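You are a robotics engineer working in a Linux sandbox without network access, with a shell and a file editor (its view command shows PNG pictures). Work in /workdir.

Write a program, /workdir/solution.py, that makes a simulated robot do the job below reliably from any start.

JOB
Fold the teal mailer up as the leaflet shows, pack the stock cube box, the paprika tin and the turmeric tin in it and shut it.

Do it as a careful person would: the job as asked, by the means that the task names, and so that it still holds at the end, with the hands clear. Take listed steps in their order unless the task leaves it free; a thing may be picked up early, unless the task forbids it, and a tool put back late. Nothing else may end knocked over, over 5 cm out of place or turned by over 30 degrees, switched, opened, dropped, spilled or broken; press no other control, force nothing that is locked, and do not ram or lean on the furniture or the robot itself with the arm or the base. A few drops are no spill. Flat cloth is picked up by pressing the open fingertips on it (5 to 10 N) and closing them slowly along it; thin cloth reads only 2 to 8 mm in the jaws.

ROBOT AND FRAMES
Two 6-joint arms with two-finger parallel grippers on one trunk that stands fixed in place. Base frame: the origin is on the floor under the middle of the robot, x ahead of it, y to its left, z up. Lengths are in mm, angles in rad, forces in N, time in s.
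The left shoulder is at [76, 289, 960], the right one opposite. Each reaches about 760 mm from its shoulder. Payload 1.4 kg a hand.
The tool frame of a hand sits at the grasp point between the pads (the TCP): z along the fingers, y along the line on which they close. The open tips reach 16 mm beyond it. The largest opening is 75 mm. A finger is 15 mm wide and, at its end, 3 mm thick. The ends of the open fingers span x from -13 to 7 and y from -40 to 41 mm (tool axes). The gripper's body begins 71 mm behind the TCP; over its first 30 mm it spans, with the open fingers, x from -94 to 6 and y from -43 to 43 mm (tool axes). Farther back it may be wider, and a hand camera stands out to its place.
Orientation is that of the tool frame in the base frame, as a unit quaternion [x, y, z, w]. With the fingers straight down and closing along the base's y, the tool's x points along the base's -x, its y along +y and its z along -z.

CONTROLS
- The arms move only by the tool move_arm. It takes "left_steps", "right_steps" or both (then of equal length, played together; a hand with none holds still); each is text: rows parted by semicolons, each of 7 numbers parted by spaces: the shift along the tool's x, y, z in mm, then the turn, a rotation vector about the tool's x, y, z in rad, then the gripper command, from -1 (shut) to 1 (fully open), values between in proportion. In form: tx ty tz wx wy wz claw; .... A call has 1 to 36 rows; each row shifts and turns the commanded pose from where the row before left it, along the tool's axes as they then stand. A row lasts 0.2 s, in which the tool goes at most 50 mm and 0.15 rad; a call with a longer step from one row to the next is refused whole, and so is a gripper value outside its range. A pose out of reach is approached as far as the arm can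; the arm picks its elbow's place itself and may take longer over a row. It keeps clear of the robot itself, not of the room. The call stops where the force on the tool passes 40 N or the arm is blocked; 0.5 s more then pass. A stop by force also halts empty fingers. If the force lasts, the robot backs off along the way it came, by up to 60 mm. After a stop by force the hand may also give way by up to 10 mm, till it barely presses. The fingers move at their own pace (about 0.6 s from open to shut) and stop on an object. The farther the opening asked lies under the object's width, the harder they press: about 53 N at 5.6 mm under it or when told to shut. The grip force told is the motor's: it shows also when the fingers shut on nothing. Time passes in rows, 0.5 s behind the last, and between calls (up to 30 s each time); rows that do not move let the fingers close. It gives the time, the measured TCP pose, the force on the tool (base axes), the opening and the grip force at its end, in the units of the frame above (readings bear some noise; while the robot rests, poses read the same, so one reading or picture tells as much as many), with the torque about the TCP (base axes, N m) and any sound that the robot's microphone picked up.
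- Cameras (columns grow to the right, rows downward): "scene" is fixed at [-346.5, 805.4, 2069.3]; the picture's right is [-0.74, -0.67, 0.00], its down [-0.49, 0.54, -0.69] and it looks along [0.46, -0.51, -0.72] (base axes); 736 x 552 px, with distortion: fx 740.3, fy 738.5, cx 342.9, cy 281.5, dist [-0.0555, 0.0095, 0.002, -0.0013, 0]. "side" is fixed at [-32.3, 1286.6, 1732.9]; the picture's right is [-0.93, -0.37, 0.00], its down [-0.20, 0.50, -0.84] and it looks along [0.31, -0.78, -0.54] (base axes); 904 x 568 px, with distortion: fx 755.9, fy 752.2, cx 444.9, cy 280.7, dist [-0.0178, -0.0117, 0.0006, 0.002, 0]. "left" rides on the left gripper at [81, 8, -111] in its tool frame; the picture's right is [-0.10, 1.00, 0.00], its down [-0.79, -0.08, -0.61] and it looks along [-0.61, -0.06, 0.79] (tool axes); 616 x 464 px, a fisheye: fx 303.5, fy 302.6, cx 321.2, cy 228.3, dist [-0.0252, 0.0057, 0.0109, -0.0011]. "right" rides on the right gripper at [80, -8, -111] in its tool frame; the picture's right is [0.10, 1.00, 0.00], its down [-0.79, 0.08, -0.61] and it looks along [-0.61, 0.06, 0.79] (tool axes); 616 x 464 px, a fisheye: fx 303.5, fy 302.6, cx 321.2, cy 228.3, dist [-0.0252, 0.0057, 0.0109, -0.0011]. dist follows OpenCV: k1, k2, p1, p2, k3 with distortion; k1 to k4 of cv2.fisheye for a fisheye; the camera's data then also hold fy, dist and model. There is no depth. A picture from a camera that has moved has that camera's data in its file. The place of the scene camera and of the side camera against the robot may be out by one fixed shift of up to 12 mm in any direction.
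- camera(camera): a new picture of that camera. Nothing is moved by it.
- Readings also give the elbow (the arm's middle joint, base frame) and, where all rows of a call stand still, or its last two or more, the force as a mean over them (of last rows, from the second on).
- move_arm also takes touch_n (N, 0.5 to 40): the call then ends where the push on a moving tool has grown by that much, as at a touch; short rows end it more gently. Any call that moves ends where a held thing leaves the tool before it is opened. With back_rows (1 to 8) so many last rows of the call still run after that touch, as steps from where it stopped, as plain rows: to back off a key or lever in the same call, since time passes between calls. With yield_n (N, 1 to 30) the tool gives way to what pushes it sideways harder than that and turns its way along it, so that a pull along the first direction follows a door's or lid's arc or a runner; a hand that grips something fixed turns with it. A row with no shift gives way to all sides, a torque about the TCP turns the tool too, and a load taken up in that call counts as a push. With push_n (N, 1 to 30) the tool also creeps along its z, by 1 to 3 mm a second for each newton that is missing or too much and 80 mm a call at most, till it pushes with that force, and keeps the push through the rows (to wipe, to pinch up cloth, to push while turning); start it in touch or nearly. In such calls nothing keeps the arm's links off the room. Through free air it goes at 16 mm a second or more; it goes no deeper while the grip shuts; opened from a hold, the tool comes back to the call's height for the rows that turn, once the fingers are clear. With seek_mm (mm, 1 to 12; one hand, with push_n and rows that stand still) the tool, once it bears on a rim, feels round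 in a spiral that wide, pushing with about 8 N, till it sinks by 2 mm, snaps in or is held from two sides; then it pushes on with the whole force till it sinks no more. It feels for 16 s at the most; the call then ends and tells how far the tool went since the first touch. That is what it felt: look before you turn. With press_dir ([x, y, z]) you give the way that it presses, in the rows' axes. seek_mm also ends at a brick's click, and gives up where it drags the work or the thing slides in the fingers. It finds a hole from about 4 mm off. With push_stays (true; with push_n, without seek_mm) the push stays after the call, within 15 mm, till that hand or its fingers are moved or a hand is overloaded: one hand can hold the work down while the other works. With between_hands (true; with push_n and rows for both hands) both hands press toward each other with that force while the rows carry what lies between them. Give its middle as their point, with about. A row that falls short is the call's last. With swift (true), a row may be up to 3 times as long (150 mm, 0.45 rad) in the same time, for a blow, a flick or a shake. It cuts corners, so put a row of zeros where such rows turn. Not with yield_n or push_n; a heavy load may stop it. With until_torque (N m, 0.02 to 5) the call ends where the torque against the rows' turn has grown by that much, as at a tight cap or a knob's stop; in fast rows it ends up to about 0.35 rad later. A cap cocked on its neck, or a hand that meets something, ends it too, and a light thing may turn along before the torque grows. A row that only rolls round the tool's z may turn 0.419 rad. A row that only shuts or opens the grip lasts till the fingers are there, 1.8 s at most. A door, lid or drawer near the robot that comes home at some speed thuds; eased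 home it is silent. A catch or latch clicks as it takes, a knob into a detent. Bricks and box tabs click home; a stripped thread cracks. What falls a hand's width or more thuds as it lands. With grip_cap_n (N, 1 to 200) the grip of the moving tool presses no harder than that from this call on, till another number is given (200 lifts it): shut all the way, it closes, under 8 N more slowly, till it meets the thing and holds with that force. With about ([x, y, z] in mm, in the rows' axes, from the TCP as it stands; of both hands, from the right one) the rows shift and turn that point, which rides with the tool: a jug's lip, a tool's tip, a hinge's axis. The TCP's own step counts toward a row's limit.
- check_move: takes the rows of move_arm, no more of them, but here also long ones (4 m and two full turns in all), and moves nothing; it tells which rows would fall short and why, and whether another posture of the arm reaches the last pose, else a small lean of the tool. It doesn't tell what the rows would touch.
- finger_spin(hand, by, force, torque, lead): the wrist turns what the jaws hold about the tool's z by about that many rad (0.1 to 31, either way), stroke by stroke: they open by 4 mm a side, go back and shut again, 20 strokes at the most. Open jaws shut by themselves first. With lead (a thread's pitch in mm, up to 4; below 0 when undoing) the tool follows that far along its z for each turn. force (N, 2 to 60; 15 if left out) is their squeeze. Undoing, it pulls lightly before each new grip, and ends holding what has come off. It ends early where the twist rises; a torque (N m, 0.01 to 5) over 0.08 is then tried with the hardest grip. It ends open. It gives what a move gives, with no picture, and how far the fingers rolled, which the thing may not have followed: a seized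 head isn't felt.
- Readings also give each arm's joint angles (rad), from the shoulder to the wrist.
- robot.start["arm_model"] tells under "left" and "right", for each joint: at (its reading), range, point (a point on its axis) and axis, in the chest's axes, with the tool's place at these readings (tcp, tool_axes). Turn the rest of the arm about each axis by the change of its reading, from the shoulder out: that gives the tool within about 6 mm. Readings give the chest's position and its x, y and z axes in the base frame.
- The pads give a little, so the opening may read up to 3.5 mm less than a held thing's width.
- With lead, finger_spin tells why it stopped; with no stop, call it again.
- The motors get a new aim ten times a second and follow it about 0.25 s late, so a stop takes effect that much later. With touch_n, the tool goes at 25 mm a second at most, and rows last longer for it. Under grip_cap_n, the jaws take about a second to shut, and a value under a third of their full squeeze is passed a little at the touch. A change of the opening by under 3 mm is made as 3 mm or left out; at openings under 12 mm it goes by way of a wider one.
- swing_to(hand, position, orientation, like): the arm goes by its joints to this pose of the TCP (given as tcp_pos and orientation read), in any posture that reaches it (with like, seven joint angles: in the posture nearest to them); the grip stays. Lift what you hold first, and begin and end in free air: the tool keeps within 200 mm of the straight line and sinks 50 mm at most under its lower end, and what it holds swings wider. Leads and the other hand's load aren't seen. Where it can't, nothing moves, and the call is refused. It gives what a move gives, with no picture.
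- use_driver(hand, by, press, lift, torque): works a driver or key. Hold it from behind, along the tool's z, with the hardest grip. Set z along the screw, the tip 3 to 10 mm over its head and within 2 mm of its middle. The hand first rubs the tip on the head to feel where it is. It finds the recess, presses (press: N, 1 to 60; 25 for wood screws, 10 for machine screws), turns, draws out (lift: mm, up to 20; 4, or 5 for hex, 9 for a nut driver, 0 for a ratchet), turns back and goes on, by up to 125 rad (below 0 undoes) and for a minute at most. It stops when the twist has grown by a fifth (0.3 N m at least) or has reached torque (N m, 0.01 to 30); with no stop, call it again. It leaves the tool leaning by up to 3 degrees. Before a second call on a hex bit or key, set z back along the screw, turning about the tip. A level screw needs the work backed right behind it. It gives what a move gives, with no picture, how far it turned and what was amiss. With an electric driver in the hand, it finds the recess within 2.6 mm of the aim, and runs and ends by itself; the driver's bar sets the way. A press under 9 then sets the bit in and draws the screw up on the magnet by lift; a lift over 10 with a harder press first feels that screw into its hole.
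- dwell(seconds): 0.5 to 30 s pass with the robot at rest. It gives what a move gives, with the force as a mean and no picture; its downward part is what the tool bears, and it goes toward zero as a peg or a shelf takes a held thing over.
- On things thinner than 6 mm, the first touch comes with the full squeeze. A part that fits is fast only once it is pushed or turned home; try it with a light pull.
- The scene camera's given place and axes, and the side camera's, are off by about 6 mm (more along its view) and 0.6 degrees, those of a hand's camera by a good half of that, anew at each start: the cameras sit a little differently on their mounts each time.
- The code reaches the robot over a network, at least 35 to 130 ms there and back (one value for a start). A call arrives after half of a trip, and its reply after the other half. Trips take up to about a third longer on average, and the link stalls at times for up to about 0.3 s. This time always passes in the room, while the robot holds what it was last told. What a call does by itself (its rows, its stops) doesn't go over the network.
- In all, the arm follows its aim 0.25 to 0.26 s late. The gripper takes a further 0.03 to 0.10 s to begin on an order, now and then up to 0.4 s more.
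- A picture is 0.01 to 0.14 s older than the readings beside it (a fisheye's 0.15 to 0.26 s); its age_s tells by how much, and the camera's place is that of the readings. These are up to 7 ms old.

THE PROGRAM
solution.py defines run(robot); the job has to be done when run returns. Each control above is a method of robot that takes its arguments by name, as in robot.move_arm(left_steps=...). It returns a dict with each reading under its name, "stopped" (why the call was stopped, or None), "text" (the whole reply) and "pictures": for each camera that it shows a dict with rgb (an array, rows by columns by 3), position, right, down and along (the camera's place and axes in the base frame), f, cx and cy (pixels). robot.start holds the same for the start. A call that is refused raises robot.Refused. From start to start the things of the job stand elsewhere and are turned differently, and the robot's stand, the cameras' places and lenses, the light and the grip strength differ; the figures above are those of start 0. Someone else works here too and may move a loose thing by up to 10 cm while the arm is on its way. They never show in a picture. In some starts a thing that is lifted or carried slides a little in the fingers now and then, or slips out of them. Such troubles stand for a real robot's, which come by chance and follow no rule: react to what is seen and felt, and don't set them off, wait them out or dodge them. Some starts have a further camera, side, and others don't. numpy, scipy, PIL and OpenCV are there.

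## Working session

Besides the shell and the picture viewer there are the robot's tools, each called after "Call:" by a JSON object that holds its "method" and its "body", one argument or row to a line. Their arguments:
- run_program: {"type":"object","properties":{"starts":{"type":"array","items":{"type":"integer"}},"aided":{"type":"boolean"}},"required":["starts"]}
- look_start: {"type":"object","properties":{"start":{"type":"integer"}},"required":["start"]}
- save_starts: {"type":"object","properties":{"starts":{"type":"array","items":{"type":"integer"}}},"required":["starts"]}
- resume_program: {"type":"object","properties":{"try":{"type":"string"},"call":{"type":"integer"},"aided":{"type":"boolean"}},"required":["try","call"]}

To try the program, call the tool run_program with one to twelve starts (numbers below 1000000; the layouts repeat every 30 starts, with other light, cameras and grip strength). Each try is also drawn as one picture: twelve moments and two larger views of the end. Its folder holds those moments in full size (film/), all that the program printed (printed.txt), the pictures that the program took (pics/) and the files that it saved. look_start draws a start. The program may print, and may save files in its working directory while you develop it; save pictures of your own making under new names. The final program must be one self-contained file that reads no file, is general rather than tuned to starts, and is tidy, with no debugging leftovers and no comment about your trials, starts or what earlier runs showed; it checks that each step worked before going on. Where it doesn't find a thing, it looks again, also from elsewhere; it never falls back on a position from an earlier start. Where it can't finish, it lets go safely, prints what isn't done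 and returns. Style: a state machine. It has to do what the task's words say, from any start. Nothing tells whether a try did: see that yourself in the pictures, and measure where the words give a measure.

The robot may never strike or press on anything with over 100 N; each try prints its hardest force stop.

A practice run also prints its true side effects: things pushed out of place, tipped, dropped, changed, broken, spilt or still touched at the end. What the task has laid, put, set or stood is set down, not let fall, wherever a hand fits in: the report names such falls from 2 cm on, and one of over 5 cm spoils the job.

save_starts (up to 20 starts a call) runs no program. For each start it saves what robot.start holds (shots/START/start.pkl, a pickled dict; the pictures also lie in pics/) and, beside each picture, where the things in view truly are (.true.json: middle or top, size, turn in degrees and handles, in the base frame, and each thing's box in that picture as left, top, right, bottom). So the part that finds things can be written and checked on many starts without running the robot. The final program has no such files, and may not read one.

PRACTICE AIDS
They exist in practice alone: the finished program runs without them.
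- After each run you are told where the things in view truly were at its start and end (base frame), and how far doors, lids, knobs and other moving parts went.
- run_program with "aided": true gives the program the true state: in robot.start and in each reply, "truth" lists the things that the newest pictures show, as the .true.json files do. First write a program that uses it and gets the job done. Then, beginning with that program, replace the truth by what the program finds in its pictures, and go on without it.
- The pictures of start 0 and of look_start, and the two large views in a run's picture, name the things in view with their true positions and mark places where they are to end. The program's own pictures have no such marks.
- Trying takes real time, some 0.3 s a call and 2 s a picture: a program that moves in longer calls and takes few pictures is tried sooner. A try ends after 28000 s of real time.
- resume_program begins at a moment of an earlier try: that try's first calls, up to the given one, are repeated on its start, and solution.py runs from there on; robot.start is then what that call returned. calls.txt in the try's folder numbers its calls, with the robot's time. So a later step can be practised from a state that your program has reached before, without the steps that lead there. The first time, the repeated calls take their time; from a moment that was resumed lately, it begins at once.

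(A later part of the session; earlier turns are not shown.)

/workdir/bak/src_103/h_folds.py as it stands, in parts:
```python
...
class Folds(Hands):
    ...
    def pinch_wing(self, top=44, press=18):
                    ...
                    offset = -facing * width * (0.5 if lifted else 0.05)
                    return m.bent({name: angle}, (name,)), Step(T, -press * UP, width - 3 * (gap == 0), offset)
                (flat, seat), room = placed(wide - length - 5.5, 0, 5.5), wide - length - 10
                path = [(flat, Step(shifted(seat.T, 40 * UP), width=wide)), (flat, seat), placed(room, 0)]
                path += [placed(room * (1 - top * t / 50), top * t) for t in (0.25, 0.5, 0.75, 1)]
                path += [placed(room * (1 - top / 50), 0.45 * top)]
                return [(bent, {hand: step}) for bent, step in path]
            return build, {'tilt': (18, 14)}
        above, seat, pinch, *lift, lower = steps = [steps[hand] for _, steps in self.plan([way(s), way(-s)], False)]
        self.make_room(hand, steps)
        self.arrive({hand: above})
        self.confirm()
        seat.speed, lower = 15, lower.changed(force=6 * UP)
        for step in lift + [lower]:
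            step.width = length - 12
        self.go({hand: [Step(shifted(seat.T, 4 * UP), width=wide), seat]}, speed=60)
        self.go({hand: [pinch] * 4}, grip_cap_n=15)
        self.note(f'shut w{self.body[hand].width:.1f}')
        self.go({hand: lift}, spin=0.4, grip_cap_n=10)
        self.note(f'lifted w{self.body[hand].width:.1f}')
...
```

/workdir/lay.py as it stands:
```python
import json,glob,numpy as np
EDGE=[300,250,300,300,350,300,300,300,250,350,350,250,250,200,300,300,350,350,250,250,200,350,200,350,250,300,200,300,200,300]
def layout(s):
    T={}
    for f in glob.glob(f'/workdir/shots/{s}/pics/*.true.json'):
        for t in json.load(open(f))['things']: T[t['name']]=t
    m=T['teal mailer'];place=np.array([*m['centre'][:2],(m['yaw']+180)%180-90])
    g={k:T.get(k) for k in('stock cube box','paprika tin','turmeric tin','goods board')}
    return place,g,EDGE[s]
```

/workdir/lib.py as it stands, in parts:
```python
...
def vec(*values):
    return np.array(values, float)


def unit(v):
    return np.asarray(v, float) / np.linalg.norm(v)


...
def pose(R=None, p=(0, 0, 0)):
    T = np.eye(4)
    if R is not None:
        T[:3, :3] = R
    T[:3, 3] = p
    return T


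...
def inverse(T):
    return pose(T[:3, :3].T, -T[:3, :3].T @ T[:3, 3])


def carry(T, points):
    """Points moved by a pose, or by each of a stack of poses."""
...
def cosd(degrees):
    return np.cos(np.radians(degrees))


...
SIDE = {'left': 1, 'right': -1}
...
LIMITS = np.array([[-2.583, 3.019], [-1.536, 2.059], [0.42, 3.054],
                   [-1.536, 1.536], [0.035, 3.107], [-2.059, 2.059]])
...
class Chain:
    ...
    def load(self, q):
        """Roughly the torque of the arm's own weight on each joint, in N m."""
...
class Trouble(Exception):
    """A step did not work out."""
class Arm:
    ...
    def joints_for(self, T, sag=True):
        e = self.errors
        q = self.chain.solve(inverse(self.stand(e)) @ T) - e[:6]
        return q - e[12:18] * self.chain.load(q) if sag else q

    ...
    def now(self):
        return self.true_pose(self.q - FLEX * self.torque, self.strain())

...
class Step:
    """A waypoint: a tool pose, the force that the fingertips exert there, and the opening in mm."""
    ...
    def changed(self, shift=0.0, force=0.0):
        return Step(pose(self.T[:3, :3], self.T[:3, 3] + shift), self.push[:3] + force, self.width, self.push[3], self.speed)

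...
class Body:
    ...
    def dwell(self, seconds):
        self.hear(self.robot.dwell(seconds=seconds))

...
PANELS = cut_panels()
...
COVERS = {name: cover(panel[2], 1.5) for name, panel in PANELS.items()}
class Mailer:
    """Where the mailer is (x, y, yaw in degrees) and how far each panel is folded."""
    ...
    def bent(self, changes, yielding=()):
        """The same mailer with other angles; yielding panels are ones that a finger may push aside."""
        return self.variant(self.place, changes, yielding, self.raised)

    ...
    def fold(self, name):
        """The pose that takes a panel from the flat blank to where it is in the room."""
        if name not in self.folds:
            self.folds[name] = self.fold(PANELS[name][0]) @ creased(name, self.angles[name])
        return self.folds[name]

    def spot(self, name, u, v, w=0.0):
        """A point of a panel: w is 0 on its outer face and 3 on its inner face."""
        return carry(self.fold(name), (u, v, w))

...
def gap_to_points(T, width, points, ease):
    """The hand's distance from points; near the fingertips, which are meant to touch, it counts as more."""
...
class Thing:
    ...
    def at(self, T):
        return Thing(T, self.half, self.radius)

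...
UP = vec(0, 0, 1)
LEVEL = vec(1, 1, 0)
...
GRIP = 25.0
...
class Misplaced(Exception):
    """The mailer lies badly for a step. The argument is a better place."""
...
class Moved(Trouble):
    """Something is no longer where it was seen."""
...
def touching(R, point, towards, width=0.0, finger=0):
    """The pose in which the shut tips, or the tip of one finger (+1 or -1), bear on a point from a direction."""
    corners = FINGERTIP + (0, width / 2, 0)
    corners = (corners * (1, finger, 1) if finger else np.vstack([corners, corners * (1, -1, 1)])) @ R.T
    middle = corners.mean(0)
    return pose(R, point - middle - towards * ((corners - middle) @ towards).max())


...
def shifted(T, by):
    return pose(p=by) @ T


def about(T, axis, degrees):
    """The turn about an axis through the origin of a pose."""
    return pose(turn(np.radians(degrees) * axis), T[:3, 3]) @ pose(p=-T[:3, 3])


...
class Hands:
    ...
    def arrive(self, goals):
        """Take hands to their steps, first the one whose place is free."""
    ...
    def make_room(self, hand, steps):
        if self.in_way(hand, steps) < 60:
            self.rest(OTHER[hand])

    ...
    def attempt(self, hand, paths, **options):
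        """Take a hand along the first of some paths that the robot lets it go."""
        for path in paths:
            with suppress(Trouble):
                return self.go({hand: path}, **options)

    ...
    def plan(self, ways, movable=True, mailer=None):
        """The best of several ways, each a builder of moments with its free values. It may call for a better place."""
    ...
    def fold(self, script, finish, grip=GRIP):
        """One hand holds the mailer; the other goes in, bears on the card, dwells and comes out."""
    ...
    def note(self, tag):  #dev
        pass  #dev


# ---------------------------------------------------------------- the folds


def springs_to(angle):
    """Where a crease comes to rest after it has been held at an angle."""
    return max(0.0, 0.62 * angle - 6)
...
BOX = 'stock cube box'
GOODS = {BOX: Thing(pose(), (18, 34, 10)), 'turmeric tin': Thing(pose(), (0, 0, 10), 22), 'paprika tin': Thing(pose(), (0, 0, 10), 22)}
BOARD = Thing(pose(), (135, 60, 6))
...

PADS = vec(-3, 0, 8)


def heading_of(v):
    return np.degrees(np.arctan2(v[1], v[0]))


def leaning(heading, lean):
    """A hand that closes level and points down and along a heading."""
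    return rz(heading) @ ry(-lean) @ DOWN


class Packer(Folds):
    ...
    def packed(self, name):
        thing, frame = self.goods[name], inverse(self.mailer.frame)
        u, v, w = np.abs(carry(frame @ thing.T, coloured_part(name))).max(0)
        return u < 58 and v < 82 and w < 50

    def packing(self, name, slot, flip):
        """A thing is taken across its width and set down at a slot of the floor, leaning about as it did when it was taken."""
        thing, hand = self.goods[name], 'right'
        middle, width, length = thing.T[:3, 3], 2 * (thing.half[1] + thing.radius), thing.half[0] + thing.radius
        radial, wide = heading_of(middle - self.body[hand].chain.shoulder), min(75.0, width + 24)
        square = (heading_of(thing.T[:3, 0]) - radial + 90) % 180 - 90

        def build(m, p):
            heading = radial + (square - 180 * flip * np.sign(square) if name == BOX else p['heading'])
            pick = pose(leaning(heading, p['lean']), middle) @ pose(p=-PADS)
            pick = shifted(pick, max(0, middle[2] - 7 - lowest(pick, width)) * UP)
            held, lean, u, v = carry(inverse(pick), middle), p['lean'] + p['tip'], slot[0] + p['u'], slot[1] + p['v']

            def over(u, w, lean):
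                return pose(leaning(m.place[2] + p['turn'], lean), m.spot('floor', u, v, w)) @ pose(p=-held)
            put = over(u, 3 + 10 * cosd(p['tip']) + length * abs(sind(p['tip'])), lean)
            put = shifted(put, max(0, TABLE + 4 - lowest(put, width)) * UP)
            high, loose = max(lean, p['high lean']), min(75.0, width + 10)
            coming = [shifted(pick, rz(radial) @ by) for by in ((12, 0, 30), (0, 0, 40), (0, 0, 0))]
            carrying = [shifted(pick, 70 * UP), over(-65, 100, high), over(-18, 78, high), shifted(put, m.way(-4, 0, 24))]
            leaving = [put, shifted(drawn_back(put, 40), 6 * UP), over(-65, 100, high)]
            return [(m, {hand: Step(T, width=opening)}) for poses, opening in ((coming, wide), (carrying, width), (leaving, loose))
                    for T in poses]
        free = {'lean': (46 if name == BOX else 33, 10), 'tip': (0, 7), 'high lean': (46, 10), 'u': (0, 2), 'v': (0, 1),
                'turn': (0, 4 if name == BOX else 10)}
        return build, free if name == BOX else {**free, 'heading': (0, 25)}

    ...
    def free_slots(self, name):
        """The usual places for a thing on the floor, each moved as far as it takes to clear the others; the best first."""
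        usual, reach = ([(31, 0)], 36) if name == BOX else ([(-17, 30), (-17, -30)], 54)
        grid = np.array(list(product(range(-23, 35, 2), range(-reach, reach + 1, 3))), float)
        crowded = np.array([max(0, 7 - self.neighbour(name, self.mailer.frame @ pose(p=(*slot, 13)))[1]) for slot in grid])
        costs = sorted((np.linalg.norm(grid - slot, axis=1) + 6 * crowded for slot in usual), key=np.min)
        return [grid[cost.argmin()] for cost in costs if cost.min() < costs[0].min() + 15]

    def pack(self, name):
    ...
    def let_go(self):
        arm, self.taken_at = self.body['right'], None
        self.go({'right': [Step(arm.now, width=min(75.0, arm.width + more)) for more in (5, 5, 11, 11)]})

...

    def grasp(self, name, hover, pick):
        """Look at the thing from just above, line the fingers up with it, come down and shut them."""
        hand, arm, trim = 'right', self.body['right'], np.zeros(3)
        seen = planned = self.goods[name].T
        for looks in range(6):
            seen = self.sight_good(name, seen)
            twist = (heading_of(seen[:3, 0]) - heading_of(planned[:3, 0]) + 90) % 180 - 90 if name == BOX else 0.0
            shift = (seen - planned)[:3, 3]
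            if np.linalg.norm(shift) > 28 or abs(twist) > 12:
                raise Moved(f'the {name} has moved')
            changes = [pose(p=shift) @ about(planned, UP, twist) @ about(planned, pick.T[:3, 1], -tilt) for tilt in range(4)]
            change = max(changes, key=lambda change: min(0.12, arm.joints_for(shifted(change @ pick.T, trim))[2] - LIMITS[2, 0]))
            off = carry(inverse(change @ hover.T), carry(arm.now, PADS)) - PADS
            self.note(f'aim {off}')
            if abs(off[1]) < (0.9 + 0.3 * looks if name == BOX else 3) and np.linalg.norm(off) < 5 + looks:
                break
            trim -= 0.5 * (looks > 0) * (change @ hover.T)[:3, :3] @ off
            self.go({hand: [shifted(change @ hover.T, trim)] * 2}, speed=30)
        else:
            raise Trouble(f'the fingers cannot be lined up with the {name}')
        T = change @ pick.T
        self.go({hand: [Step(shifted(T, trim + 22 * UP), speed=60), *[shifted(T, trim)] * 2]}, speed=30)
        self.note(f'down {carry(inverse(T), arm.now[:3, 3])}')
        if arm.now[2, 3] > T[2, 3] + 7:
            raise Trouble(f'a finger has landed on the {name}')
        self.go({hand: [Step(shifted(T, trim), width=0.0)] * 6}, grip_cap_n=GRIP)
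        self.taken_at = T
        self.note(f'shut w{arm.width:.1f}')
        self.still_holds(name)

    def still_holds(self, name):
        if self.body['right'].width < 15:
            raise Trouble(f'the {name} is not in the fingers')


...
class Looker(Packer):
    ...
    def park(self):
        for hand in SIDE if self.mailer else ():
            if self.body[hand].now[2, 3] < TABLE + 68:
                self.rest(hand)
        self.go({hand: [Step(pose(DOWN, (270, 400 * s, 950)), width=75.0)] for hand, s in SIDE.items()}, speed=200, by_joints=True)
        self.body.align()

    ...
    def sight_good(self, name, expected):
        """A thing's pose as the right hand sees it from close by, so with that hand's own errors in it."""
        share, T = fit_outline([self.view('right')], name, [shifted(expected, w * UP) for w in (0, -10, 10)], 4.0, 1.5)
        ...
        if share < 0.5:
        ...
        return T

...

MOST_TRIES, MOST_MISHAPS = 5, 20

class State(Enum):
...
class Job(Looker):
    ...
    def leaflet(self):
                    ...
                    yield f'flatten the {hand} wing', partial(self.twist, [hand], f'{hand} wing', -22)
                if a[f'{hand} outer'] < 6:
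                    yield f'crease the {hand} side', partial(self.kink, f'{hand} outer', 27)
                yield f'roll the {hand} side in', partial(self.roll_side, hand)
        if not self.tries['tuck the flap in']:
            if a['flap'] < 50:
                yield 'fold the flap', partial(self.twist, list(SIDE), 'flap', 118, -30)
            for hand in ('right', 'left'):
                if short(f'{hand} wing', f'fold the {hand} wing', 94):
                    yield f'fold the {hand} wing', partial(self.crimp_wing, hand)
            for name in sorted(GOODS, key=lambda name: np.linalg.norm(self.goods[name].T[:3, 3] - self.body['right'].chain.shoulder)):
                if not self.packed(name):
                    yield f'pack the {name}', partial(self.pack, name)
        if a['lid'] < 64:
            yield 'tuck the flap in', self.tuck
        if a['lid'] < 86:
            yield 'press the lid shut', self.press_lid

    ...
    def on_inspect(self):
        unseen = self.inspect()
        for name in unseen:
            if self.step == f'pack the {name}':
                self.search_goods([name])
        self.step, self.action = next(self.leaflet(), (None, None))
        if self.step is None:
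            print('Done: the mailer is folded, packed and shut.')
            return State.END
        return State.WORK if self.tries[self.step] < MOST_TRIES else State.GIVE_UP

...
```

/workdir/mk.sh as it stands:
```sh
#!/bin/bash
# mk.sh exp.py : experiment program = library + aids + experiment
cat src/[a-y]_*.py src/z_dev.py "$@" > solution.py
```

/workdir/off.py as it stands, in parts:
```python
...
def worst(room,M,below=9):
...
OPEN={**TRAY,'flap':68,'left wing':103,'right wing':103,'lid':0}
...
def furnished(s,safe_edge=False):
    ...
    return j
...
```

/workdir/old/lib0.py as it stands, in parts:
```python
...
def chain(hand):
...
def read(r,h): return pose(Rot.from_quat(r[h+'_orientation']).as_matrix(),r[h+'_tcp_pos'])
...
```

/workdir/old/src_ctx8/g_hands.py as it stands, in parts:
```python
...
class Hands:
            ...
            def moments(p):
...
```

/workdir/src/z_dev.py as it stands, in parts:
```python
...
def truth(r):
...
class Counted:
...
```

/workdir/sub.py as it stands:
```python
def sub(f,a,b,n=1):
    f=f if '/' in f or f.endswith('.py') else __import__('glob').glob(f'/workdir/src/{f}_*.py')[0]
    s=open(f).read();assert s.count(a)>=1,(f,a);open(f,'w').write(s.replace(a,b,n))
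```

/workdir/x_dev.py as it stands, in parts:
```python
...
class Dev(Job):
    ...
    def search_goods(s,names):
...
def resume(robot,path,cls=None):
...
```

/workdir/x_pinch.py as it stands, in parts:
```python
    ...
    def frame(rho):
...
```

```bash
cd /workdir; cp bak/src_103/h_folds.py src/; cat > /tmp/e5.py <<'EOF'
exec(open('/workdir/sub.py').read())
sub('h','''self.plan([way(s), way(-s)], False)]
''','''self.plan([way(s), way(-s)], False)]
        if self.may_move and -seat.T[2, 2] < cosd(STEEPEST_PINCH):
            raise Misplaced(self.mailer.place + (-35, 70, 0))
''')
sub('h','''# ---------------------------------------------------------------- the folds

''','''# ---------------------------------------------------------------- the folds

STEEPEST_PINCH = 37

''')
sub('j','''PADS = vec(-3, 0, 8)
''','''PADS = vec(-3, 0, 8)
EASY_REACH = 650
''')
sub('j','''    def packing(self, name, slot, flip):''','''    def offset(self, name):
        """The level way from the right shoulder to a thing."""
        return (self.goods[name].T[:3, 3] - self.body['right'].chain.shoulder) * LEVEL

    def draw_near(self, name):
        """Slide a thing that lies at the end of the arm's reach nearer, with the shut tips on its top."""
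        hand, thing, inward = 'right', self.goods[name], -unit(self.offset(name))
        way = (np.linalg.norm(self.offset(name)) - EASY_REACH + 22) * inward
        press = Step(touching(leaning(heading_of(-inward), 51), carry(thing.T, 10 * UP), -UP), width=0.0)
        hover = press.changed(32 * UP)
        self.room.far = max(self.room.far, thing.T[0, 3] + 70)
        self.make_room(hand, [hover, press])
        self.arrive({hand: hover.changed(30 * inward)})
        self.go({hand: hover}, speed=12)
        T, trim = self.line_up(name, hover, press)
        T = shifted(T, trim)
        self.go({hand: [Step(T, -6 * UP), Step(T, -6 * UP), Step(shifted(T, way), 3 * inward - 6 * UP)]}, speed=14)
        self.note('drawn')
        self.goods[name] = thing.at(shifted(thing.T, way))
        self.go({hand: shifted(T, way + 40 * UP)}, speed=40)

    def packing(self, name, slot, flip):''')
sub('j','''        radial, wide = heading_of(middle - self.body[hand].chain.shoulder), min(75.0, width + 24)''','''        radial, wide = heading_of(self.offset(name)), min(75.0, width + 24)''')
s=open('src/j_pack.py').read()
i,k=s.index('    def grasp(self'),s.index('    def still_holds')
s=s[:i]+'''    def line_up(self, name, hover, target):
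        """Look at a thing from just above till the hand is over it. Gives the target pose as corrected, and the arm's trim."""
        hand, arm, trim = 'right', self.body['right'], np.zeros(3)
        seen = planned = self.goods[name].T
        for looks in range(6):
            self.body.dwell(1)
            seen = self.sight_good(name, seen)
            twist = (heading_of(seen[:3, 0]) - heading_of(planned[:3, 0]) + 90) % 180 - 90 if name == BOX else 0.0
            shift = (seen - planned)[:3, 3]
            if np.linalg.norm(shift) > 28 or abs(twist) > 12:
                raise Moved(f'the {name} has moved')
            changes = [pose(p=shift) @ about(planned, UP, twist) @ about(planned, target.T[:3, 1], -tilt) for tilt in range(4)]
            change = max(changes, key=lambda change: min(0.12, arm.joints_for(shifted(change @ target.T, trim))[2] - LIMITS[2, 0]))
            off = carry(inverse(change @ hover.T), carry(arm.now, PADS)) - PADS
            self.note(f'aim {off} q{arm.q[2]:.2f}')
            if abs(off[1]) < (0.9 + 0.3 * looks if name == BOX else 3) and np.linalg.norm(off) < 5 + looks:
                return change @ target.T, trim
            trim -= 0.5 * (looks > 0) * (change @ hover.T)[:3, :3] @ off
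            self.go({hand: [shifted(change @ hover.T, trim)] * 2}, speed=30 if arm.q[2] > 1.2 else 8)
        raise Trouble(f'the fingers cannot be lined up with the {name}')

    def grasp(self, name, hover, pick):
        """Come down round a thing and shut the fingers."""
        hand, arm, (T, trim) = 'right', self.body['right'], self.line_up(name, hover, pick)
        self.go({hand: [Step(shifted(T, trim + 22 * UP), speed=60), *[shifted(T, trim)] * 2]}, speed=30)
        self.note(f'down {carry(inverse(T), arm.now[:3, 3])}')
        if arm.now[2, 3] > T[2, 3] + 7:
            raise Trouble(f'a finger has landed on the {name}')
        self.go({hand: [Step(shifted(T, trim), width=0.0)] * 6}, grip_cap_n=GRIP)
        self.taken_at = T
        self.note(f'shut w{arm.width:.1f}')
        self.still_holds(name)

'''+s[k:]
open('src/j_pack.py','w').write(s)
sub('j','[(-17, 30), (-17, -30)]','[(-17, 27), (-17, -27)]')
sub('j',"""'turn': (0, 4 if name == BOX else 10)}""","""'turn': (0, 4) if name == BOX else (-0.45 * np.clip(slot[1], -30, 30), 7)}""")
sub('m','''            for name in sorted(GOODS, key=lambda name: np.linalg.norm(self.goods[name].T[:3, 3] - self.body['right'].chain.shoulder)):
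                if not self.packed(name):
''','''            for name in sorted(GOODS, key=lambda name: np.linalg.norm(self.offset(name))):
                if not self.packed(name):
                    if np.linalg.norm(self.offset(name)) > EASY_REACH + 12 * self.tries[f'draw in the {name}']:
                        yield f'draw in the {name}', partial(self.draw_near, name)
''')
sub('m',"if self.step == f'pack the {name}':","if self.step.endswith(name):")
sub('m','MOST_TRIES, MOST_MISHAPS = 5, 20','MOST_TRIES, MOST_MISHAPS = 7, 20')
EOF
python3 /tmp/e5.py; cat src/[a-y]_*.py > lib.py; grep -n "^OPEN" off.py; cat > /tmp/t7.py <<'EOF'
exec(open('/workdir/off.py').read())
for s in map(int,sys.argv[1:]):
  for place in ((420,70,2),(440,58,-8)):
    j=furnished(s);j.mailer=Mailer(place).bent(OPEN);j.may_move=False
    for n in ('turmeric tin','paprika tin'):
        r=attempt(j,lambda j:j.pack(n));put=j.moments[7][1]['right']
        wing=np.vstack([carry(j.mailer.fold(h+' wing'),COVERS[h+' wing']) for h in SIDE])
        print(s,n[:4],r,worst(j.room,j.moments,9),'wing gap',round(gap_to_points(put.T,55.,wing,0.),1))
        j.goods[n]=GOODS[n].at(pose(p=carry(put.T,PADS)*LEVEL+(0,0,753)))
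EOF
python3 /tmp/t7.py 11 21
```

```text
41:OPEN={**TRAY,'flap':68,'left wing':103,'right wing':103,'lid':0}
   plan 4.1 m-0.9 30 -1 51 1 0 -12 0
11 turm ok r:card=-1@7 r:things=3@2 wing gap 0.1
   plan 5.4 m0.4 36 -3 46 -0 -0 3 -3
11 papr ok r:card=0@7 r:things=2@7 wing gap 3.6
   plan 4.7 m-1.5 34 -4 52 -0 -0 -17 -0
11 turm ok r:card=-1@7 r:things=3@2 wing gap 2.0
   plan 5.4 m0.8 36 -3 46 -1 -0 3 -3
11 papr ok r:card=1@7 r:things=2@7 wing gap 2.4
   plan 4.1 m-0.9 30 -1 51 1 0 -12 0
21 turm ok r:card=-1@7 r:things=3@2 wing gap 0.1
   plan 5.4 m0.4 36 -3 46 -0 -0 3 -3
21 papr ok r:card=0@7 r:things=2@7 wing gap 3.6
   plan 3.8 m-0.7 29 1 50 0 1 11 -0
21 turm ok r:card=-1@7 r:things=3@2 wing gap 0.3
   plan 5.6 m-1.2 33 -3 51 0 0 -12 4
21 papr ok r:card=-1@7 r:things=1@7 wing gap -0.2
```

```bash
cd /workdir; cat > /tmp/t8.py <<'EOF'
exec(open('/workdir/off.py').read())
m=Mailer((420,70,0)).bent(OPEN);wing=np.vstack([carry(m.fold(h+' wing'),COVERS[h+' wing']) for h in SIDE]);rest=m.bent({},('left wing','right wing')).cloud
print(m.spot('left wing',187,136)-m.frame[:3,3],np.round(PANELS['left wing'][2]).tolist())
for u,v,lean in ((-17,30,33),(-17,25,33),(-20,30,30),(-13,30,38),(-10,25,42),(-24,27,26)):
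    out=f'{u} {v} {lean}: '
    for t in (-30,-20,-10,0,10,20,30):
        T=pose(leaning(t,lean),m.spot('floor',u,v,18))@pose(p=-PADS)
        out+=f' t{t} {gap_to_points(T,55.,wing,0.):.0f}/{gap_to_points(T,55.,rest,0.):.0f}'
    print(out)
EOF
python3 /tmp/t8.py
```

```text
[ 10.9  77.4 129.5] [[121.0, 87.0], [125.0, 101.0], [135.0, 114.0], [150.0, 126.0], [167.0, 136.0], [207.0, 136.0], [224.0, 87.0]]
-17 30 33:  t-30 0/-9 t-20 -1/-4 t-10 -2/-2 t0 3/4 t10 -3/-2 t20 1/-6 t30 5/-9
-17 25 33:  t-30 5/-6 t-20 4/-1 t-10 2/-2 t0 6/4 t10 2/-2 t20 2/-6 t30 7/-9
-20 30 30:  t-30 2/-9 t-20 0/-4 t-10 -3/-2 t0 3/4 t10 -3/-2 t20 -0/-6 t30 4/-9
-13 30 38:  t-30 -2/-8 t-20 -2/-6 t-10 2/-2 t0 3/2 t10 1/-4 t20 6/-7 t30 10/-8
-10 25 42:  t-30 1/-10 t-20 2/-4 t-10 5/-5 t0 8/-0 t10 4/-6 t20 9/-9 t30 14/-9
-24 27 26:  t-30 7/-6 t-20 5/-2 t-10 1/-2 t0 2/4 t10 -1/-2 t20 -2/-6 t30 1/-9
```

```bash
cd /workdir; cat > /tmp/e6.py <<'EOF'
exec(open('/workdir/sub.py').read())
sub('j','[(-17, 27), (-17, -27)]','[(-17, 28), (-17, -28)]')
sub('j',"""'turn': (0, 4) if name == BOX else (-0.45 * np.clip(slot[1], -30, 30), 7)}""","""'turn': (0, 4 if name == BOX else 10)}""")
sub('j','for more in (5, 5, 11, 11)','for more in (5, 5, 9, 9)')
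sub('m',"f'fold the {hand} wing', 94)","f'fold the {hand} wing', 91)")
sub('j','range(-reach, reach + 1, 3)','range(-reach, reach + 1, 2)')
EOF
python3 /tmp/e6.py; cat > e2.py <<'EOF'
def run(robot):
    j=resume(robot,'104_start219/ck_0715.pkl');j.record=False;j.stop_at='tuck'
    try: j.run(State.INSPECT)
    except Exception:
        import traceback;print(traceback.format_exc()[-900:])
    j.log.close();print(''.join(l[:150].rstrip()+'\n' for l in open('log.txt') if 'judged' not in l and 'SEEN' not in l));print({k:v.T[:3,3] for k,v in j.goods.items()})
EOF
./mk.sh x_dev.py e2.py
```

```text
(no output)
```

Call:
{"method": "resume_program", "body": {
  "try": "104_start219",
  "call": 715,
  "aided": true
}}

```text
start 219: the program ran to its end; ended at 1572 s after 73 calls; force stops 1, the hardest at 40 N; side effects: none; picture: runs/108_start219/film.png
truly, at the start (base frame, mm): teal mailer middle [472.0, 160.0, 741.0], turned -84.0 degrees; stock cube box middle [548.0, -142.0, 762.0], turned 93.0 degrees; teal mailer inside top [476.0, 160.0, 743.0], turned -84.0 degrees; paprika tin middle [633.0, -138.0, 762.0], turned 93.0 degrees; turmeric tin middle [718.0, -133.0, 762.0], turned 93.0 degrees; teal mailer front wall middle [385.0, 151.0, 741.0], turned to 0.0 degrees (shut 90.0, open 0.0); teal mailer right inner wall middle [493.0, -31.0, 741.0], turned to 0.0 degrees (shut 90.0, open 0.0); teal mailer left front ear middle [374.0, 271.0, 741.0], turned to -0.0 degrees (shut 90.0, open 0.0); teal mailer right front ear middle [399.0, 30.0, 741.0], turned to -0.0 degrees (shut 90.0, open 0.0); teal mailer right wall top middle [489.0, 1.0, 741.0], turned to 0.0 degrees (shut 90.0, open 0.0); teal mailer right outer wall middle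 [486.0, 33.0, 741.0], turned to -0.0 degrees (shut 90.0, open 0.0); teal mailer left outer wall middle [459.0, 287.0, 741.0], turned to -0.0 degrees (shut 90.0, open 0.0); teal mailer left wall top middle [456.0, 319.0, 741.0], turned to 0.0 degrees (shut 90.0, open 0.0); goods board middle [633.0, -138.0, 746.0], turned 93.0 degrees; teal mailer left inner wall middle [452.0, 351.0, 741.0], turned to 0.0 degrees (shut 90.0, open 0.0); teal mailer back wall middle [560.0, 169.0, 741.0], turned to -0.0 degrees (shut 90.0, open 0.0)
truly, at the end (base frame, mm): teal mailer middle [491.0, 54.0, 801.0], turned -86.0 degrees; stock cube box middle [587.0, -115.0, 762.0], turned 74.0 degrees; teal mailer inside top [494.0, 54.0, 797.0], turned -86.0 degrees; paprika tin middle [669.0, -130.0, 762.0], turned 91.0 degrees; turmeric tin middle [744.0, -143.0, 762.0], turned 88.0 degrees; teal mailer left inner wall middle [480.0, 245.0, 798.0], turned to 0.0 degrees (shut 90.0, open 0.0); teal mailer left wall top middle [481.0, 213.0, 798.0], turned to 0.8 degrees (shut 90.0, open 0.0); teal mailer left front ear middle [493.0, 176.0, 867.0], turned to 5.1 degrees (shut 90.0, open 0.0); teal mailer left outer wall middle [483.0, 181.0, 799.0], turned to 0.0 degrees (shut 90.0, open 0.0); teal mailer right inner wall middle [503.0, -138.0, 803.0], turned to -0.1 degrees (shut 90.0, open 0.0); teal mailer right front ear middle [508.0, -65.0, 869.0], turned to 7.9 degrees (shut 90.0, open 0.0); teal mailer left back ear middle [527.0, 153.0, 770.0], turned to 84.9 degrees (shut 90.0, open 0.0); teal mailer right outer wall middle [499.0, -74.0, 802.0], turned to 0.1 degrees (shut 90.0, open 0.0); teal mailer front wall middle [500.0, 55.0, 871.0], turned to 77.5 degrees (shut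 90.0, open 0.0)
truly, parts that move: teal mailer front wall turns from 90 (shut) to 0 (open) degrees: 0 at the start, 0 to 158 on the way, 77.5 at the end; teal mailer right inner wall turns from 90 (shut) to 0 (open) degrees: 0 at the start, -0.1 to 0 on the way, -0.1 at the end; teal mailer left front ear turns from 90 (shut) to 0 (open) degrees: -0 at the start, -63.4 to 45.1 on the way, 5.1 at the end; teal mailer right front ear turns from 90 (shut) to 0 (open) degrees: -0 at the start, -63.4 to 41 on the way, 7.9 at the end; teal mailer right wall top turns from 90 (shut) to 0 (open) degrees: 0 at the start, 0 to 0.4 on the way, -0 at the end; teal mailer right outer wall turns from 90 (shut) to 0 (open) degrees: -0 at the start, -0 to 0.3 on the way, 0.1 at the end; teal mailer left outer wall turns from 90 (shut) to 0 (open) degrees: -0 at the start, -1.2 to 1.9 on the way, 0 at the end; teal mailer left wall top turns from 90 (shut) to 0 (open) degrees: 0 at the start, 0 to 1 on the way, 0.8 at the end
Trouble (pack the turmeric tin): the mailer is not to be made out.
SHORT ['right hand out of reach, approached as far as the arm can: row 2 (row 2: the arm is stretched; short by 34.0 mm and 0.052 rad)']
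Trouble (pack the turmeric tin): stopped in row 3 (right hand): the force on the tool passed its limit at 40 N (the readings are from.
Trouble (pack the turmeric tin): the mailer is not to be made out.
Trouble (pack the turmeric tin): the mailer is not to be made out.
Trouble (pack the turmeric tin): the mailer is not to be made out.
Trouble (pack the turmeric tin): the mailer is not to be made out.
Trouble (pack the turmeric tin): the mailer is not to be made out.
Trouble (pack the turmeric tin): the mailer is not to be made out.
Not done: draw in the turmeric tin; pack the turmeric tin; tuck the flap in; press the lid shut.
  TROUBLE the mailer is not to be made out
  TROUBLE stopped in row 3 (right hand): the force on the tool passed its limit at 40 N (the readings are from after the stop); the commanded pose is
  TROUBLE the mailer is not to be made out
  TROUBLE the mailer is not to be made out
  TROUBLE the mailer is not to be made out
  TROUBLE the mailer is not to be made out
  TROUBLE the mailer is not to be made out
  TROUBLE the mailer is not to be made out

{'stock cube box': array([440.3,  55.7, 756.5]), 'turmeric tin': array([ 707.4, -149.4,  762.8]), 'paprika tin': array([389.5,  81.9, 750. ])}
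```

```bash
cd /workdir; cat > /tmp/e7.py <<'EOF'
exec(open('/workdir/sub.py').read())
sub('j',"leaning(heading_of(-inward), 51), carry(thing.T, 10 * UP), -UP)","leaning(heading_of(-inward), 53), carry(thing.T, 10 * UP) + 3 * inward, -UP)")
EOF
python3 /tmp/e7.py; cat > e2.py <<'EOF'
def run(robot):
    d=pickle.load(open('/workdir/runs/104_start219/ck_0715.pkl','rb'));d0=pickle.load(open(sorted(__import__('glob').glob('/workdir/runs/104_start219/ck_*.pkl'))[0],'rb'))
    j=Dev(Counted(robot));j.record=False;j.may_move=False;j.confirm=lambda:None
    for h in SIDE: j.body[h].errors,j.body[h].mount=d['arms'][h]['errors'],d['arms'][h]['mount']
    j.room.edge,j.room.far=d['room'];j.goods.update({k:GOODS[k].at(T) for k,T in d0['goods'].items()});j.room.board=BOARD.at(d['board'])
    j.goods['turmeric tin']=GOODS['turmeric tin'].at(d['goods']['turmeric tin'])
    j.park();j.mailer=Mailer((365,-100,0));j.room.berth=lambda m:25
    def where(n):
        T=truth(j.body.robot.last);print(n,T.get(n,{}).get('centre'),T.get(n,{}).get('tilt'))
    try:
        j.room.far=900;globals()['EASY_REACH']=500
        j.draw_near(BOX);where(BOX);globals()['EASY_REACH']=650
        j.search_goods([BOX]);j.pack(BOX);j.pack('paprika tin');j.draw_near('turmeric tin');where('turmeric tin')
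        j.search_goods(['turmeric tin']);print(j.goods['turmeric tin'].T[:3,3],np.linalg.norm(j.offset('turmeric tin')));j.pack('turmeric tin')
    except Exception:
        import traceback;print(traceback.format_exc()[-600:])
    j.log.close();print(''.join(l[:100].rstrip()+'\n' for l in open('log.txt') if len(l.split())>1 or 'drawn' in l))
EOF
./mk.sh x_dev.py e2.py
```

```text
(no output)
```

Call:
{"method": "run_program", "body": {
  "starts": [219],
  "aided": true
}}

```text
start 219: the program ran to its end; ended at 89 s after 43 calls; force stops 0; side effects: kit paprika on the floor; picture: runs/109_start219/film.png
truly, at the start (base frame, mm): teal mailer middle [472.0, 160.0, 741.0], turned -84.0 degrees; stock cube box middle [548.0, -142.0, 762.0], turned 93.0 degrees; teal mailer inside top [476.0, 160.0, 743.0], turned -84.0 degrees; paprika tin middle [633.0, -138.0, 762.0], turned 93.0 degrees; turmeric tin middle [718.0, -133.0, 762.0], turned 93.0 degrees; teal mailer front wall middle [385.0, 151.0, 741.0], turned to 0.0 degrees (shut 90.0, open 0.0); teal mailer right inner wall middle [493.0, -31.0, 741.0], turned to 0.0 degrees (shut 90.0, open 0.0); teal mailer left front ear middle [374.0, 271.0, 741.0], turned to -0.0 degrees (shut 90.0, open 0.0); teal mailer right front ear middle [399.0, 30.0, 741.0], turned to -0.0 degrees (shut 90.0, open 0.0); teal mailer right wall top middle [489.0, 1.0, 741.0], turned to 0.0 degrees (shut 90.0, open 0.0); teal mailer right outer wall middle [486.0, 33.0, 741.0], turned to -0.0 degrees (shut 90.0, open 0.0); teal mailer left outer wall middle [459.0, 287.0, 741.0], turned to -0.0 degrees (shut 90.0, open 0.0); teal mailer left wall top middle [456.0, 319.0, 741.0], turned to 0.0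 degrees (shut 90.0, open 0.0); goods board middle [633.0, -138.0, 746.0], turned 93.0 degrees; teal mailer left inner wall middle [452.0, 351.0, 741.0], turned to 0.0 degrees (shut 90.0, open 0.0); teal mailer back wall middle [560.0, 169.0, 741.0], turned to -0.0 degrees (shut 90.0, open 0.0)
truly, at the end (base frame, mm): teal mailer middle [472.0, 160.0, 741.0], turned -84.0 degrees; stock cube box middle [396.0, -97.0, 750.0], turned 92.0 degrees; teal mailer inside top [476.0, 160.0, 743.0], turned -84.0 degrees; paprika tin middle [361.0, -120.0, 10.0], turned 81.0 degrees; turmeric tin middle [641.0, -115.0, 762.0], turned 95.0 degrees; goods board middle [633.0, -138.0, 746.0], turned 93.0 degrees; teal mailer right lid wing middle [659.0, 71.0, 741.0], turned to 0.0 degrees (shut 90.0, open 0.0); red plug middle [815.0, -323.0, 747.0], turned -90.0 degrees; red lead middle [706.0, -360.0, 743.0]; teal mailer right back ear middle [571.0, 49.0, 741.0], turned to 0.0 degrees (shut 90.0, open 0.0); teal mailer right inner wall middle [493.0, -31.0, 741.0], turned to 0.0 degrees (shut 90.0, open 0.0); teal mailer right wall top middle [489.0, 1.0, 741.0], turned to 0.0 degrees (shut 90.0, open 0.0); teal mailer left front ear middle [374.0, 271.0, 741.0], turned to -0.0 degrees (shut 90.0, open 0.0); teal mailer left inner wall middle [452.0, 351.0, 741.0], turned to 0.0 degrees (shut 90.0, open 0.0); teal mailer right outer wall middle [486.0, 33.0, 741.0], turned to -0.0 degrees (shut 90.0, open 0.0); teal mailer left wall top middle [456.0, 319.0, 741.0], turned to 0.0 degrees (shut 90.0, open 0.0)
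truly, parts that move: teal mailer front wall turns from 90 (shut) to 0 (open) degrees: 0 at the start, 0 to 0 on the way, 0 at the end; teal mailer right inner wall turns from 90 (shut) to 0 (open) degrees: 0 at the start, 0 to 0 on the way, 0 at the end; teal mailer left front ear turns from 90 (shut) to 0 (open) degrees: -0 at the start, -0 to -0 on the way, -0 at the end; teal mailer right front ear turns from 90 (shut) to 0 (open) degrees: -0 at the start, -0 to -0 on the way, -0 at the end; teal mailer right wall top turns from 90 (shut) to 0 (open) degrees: 0 at the start, 0 to 0 on the way, 0 at the end; teal mailer right outer wall turns from 90 (shut) to 0 (open) degrees: -0 at the start, -0 to -0 on the way, -0 at the end; teal mailer left outer wall turns from 90 (shut) to 0 (open) degrees: -0 at the start, -0 to -0 on the way, -0 at the end; teal mailer left wall top turns from 90 (shut) to 0 (open) degrees: 0 at the start, 0 to 0 on the way, 0 at the end
stock cube box [548.0, -142.0, 762.0] 0
y", line 2767, in run
    j.search_goods([BOX]);j.pack(BOX);j.pack('paprika tin');j.draw_near('turmeric tin');where('turmeric tin')
                                                            ~~~~~~~~~~~^^^^^^^^^^^^^^^^
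  File "solution.py", line 1932, in draw_near
    T, trim = self.line_up(name, hover, press)
              ~~~~~~~~~~~~^^^^^^^^^^^^^^^^^^^^
  File "solution.py", line 2042, in line_up
    seen = self.sight_good(name, seen)
  File "solution.py", line 2469, in sight_good
    raise Moved(f'the {name} is not under the hand')
<run_path>.Moved: the turmeric tin is not under the hand

  sighted 1.00 [3.2 2.2 -0.7] M(472,160,6)
  aim [2.2 0.3 -3 ] q2.16
  drawn
  plan 2.8 m2.6 38 -5 34 0 0 1
  sighted 1.00 [4.7 -0.2 -1.5]
  aim [4.2 0.6 -3.4] q1.81
  sighted 1.00 [-0.9 -0.5 -0.4]
  aim [2.9 1 1.3] q1.80
  down [1.4 0.7 -0.3]
  shut w67.3
  put h-4.6 w67.3
  let go
  plan 1.8 m7.8 27 -4 32 0 0 0 -0
  sighted 0.96 [10.1 -6.7 -11.8]
  aim [2 9.3 -11.9] q0.87
  sighted 0.95 [0 0.9 0.4]
  aim [-0.7 0.6 0.9] q0.80
  down [-2.4 0.6 -0.5]
  shut w43.0
  put h-6.2 w42.8
  let go heard: thud
  sighted 0.00 [0 0 0]
```

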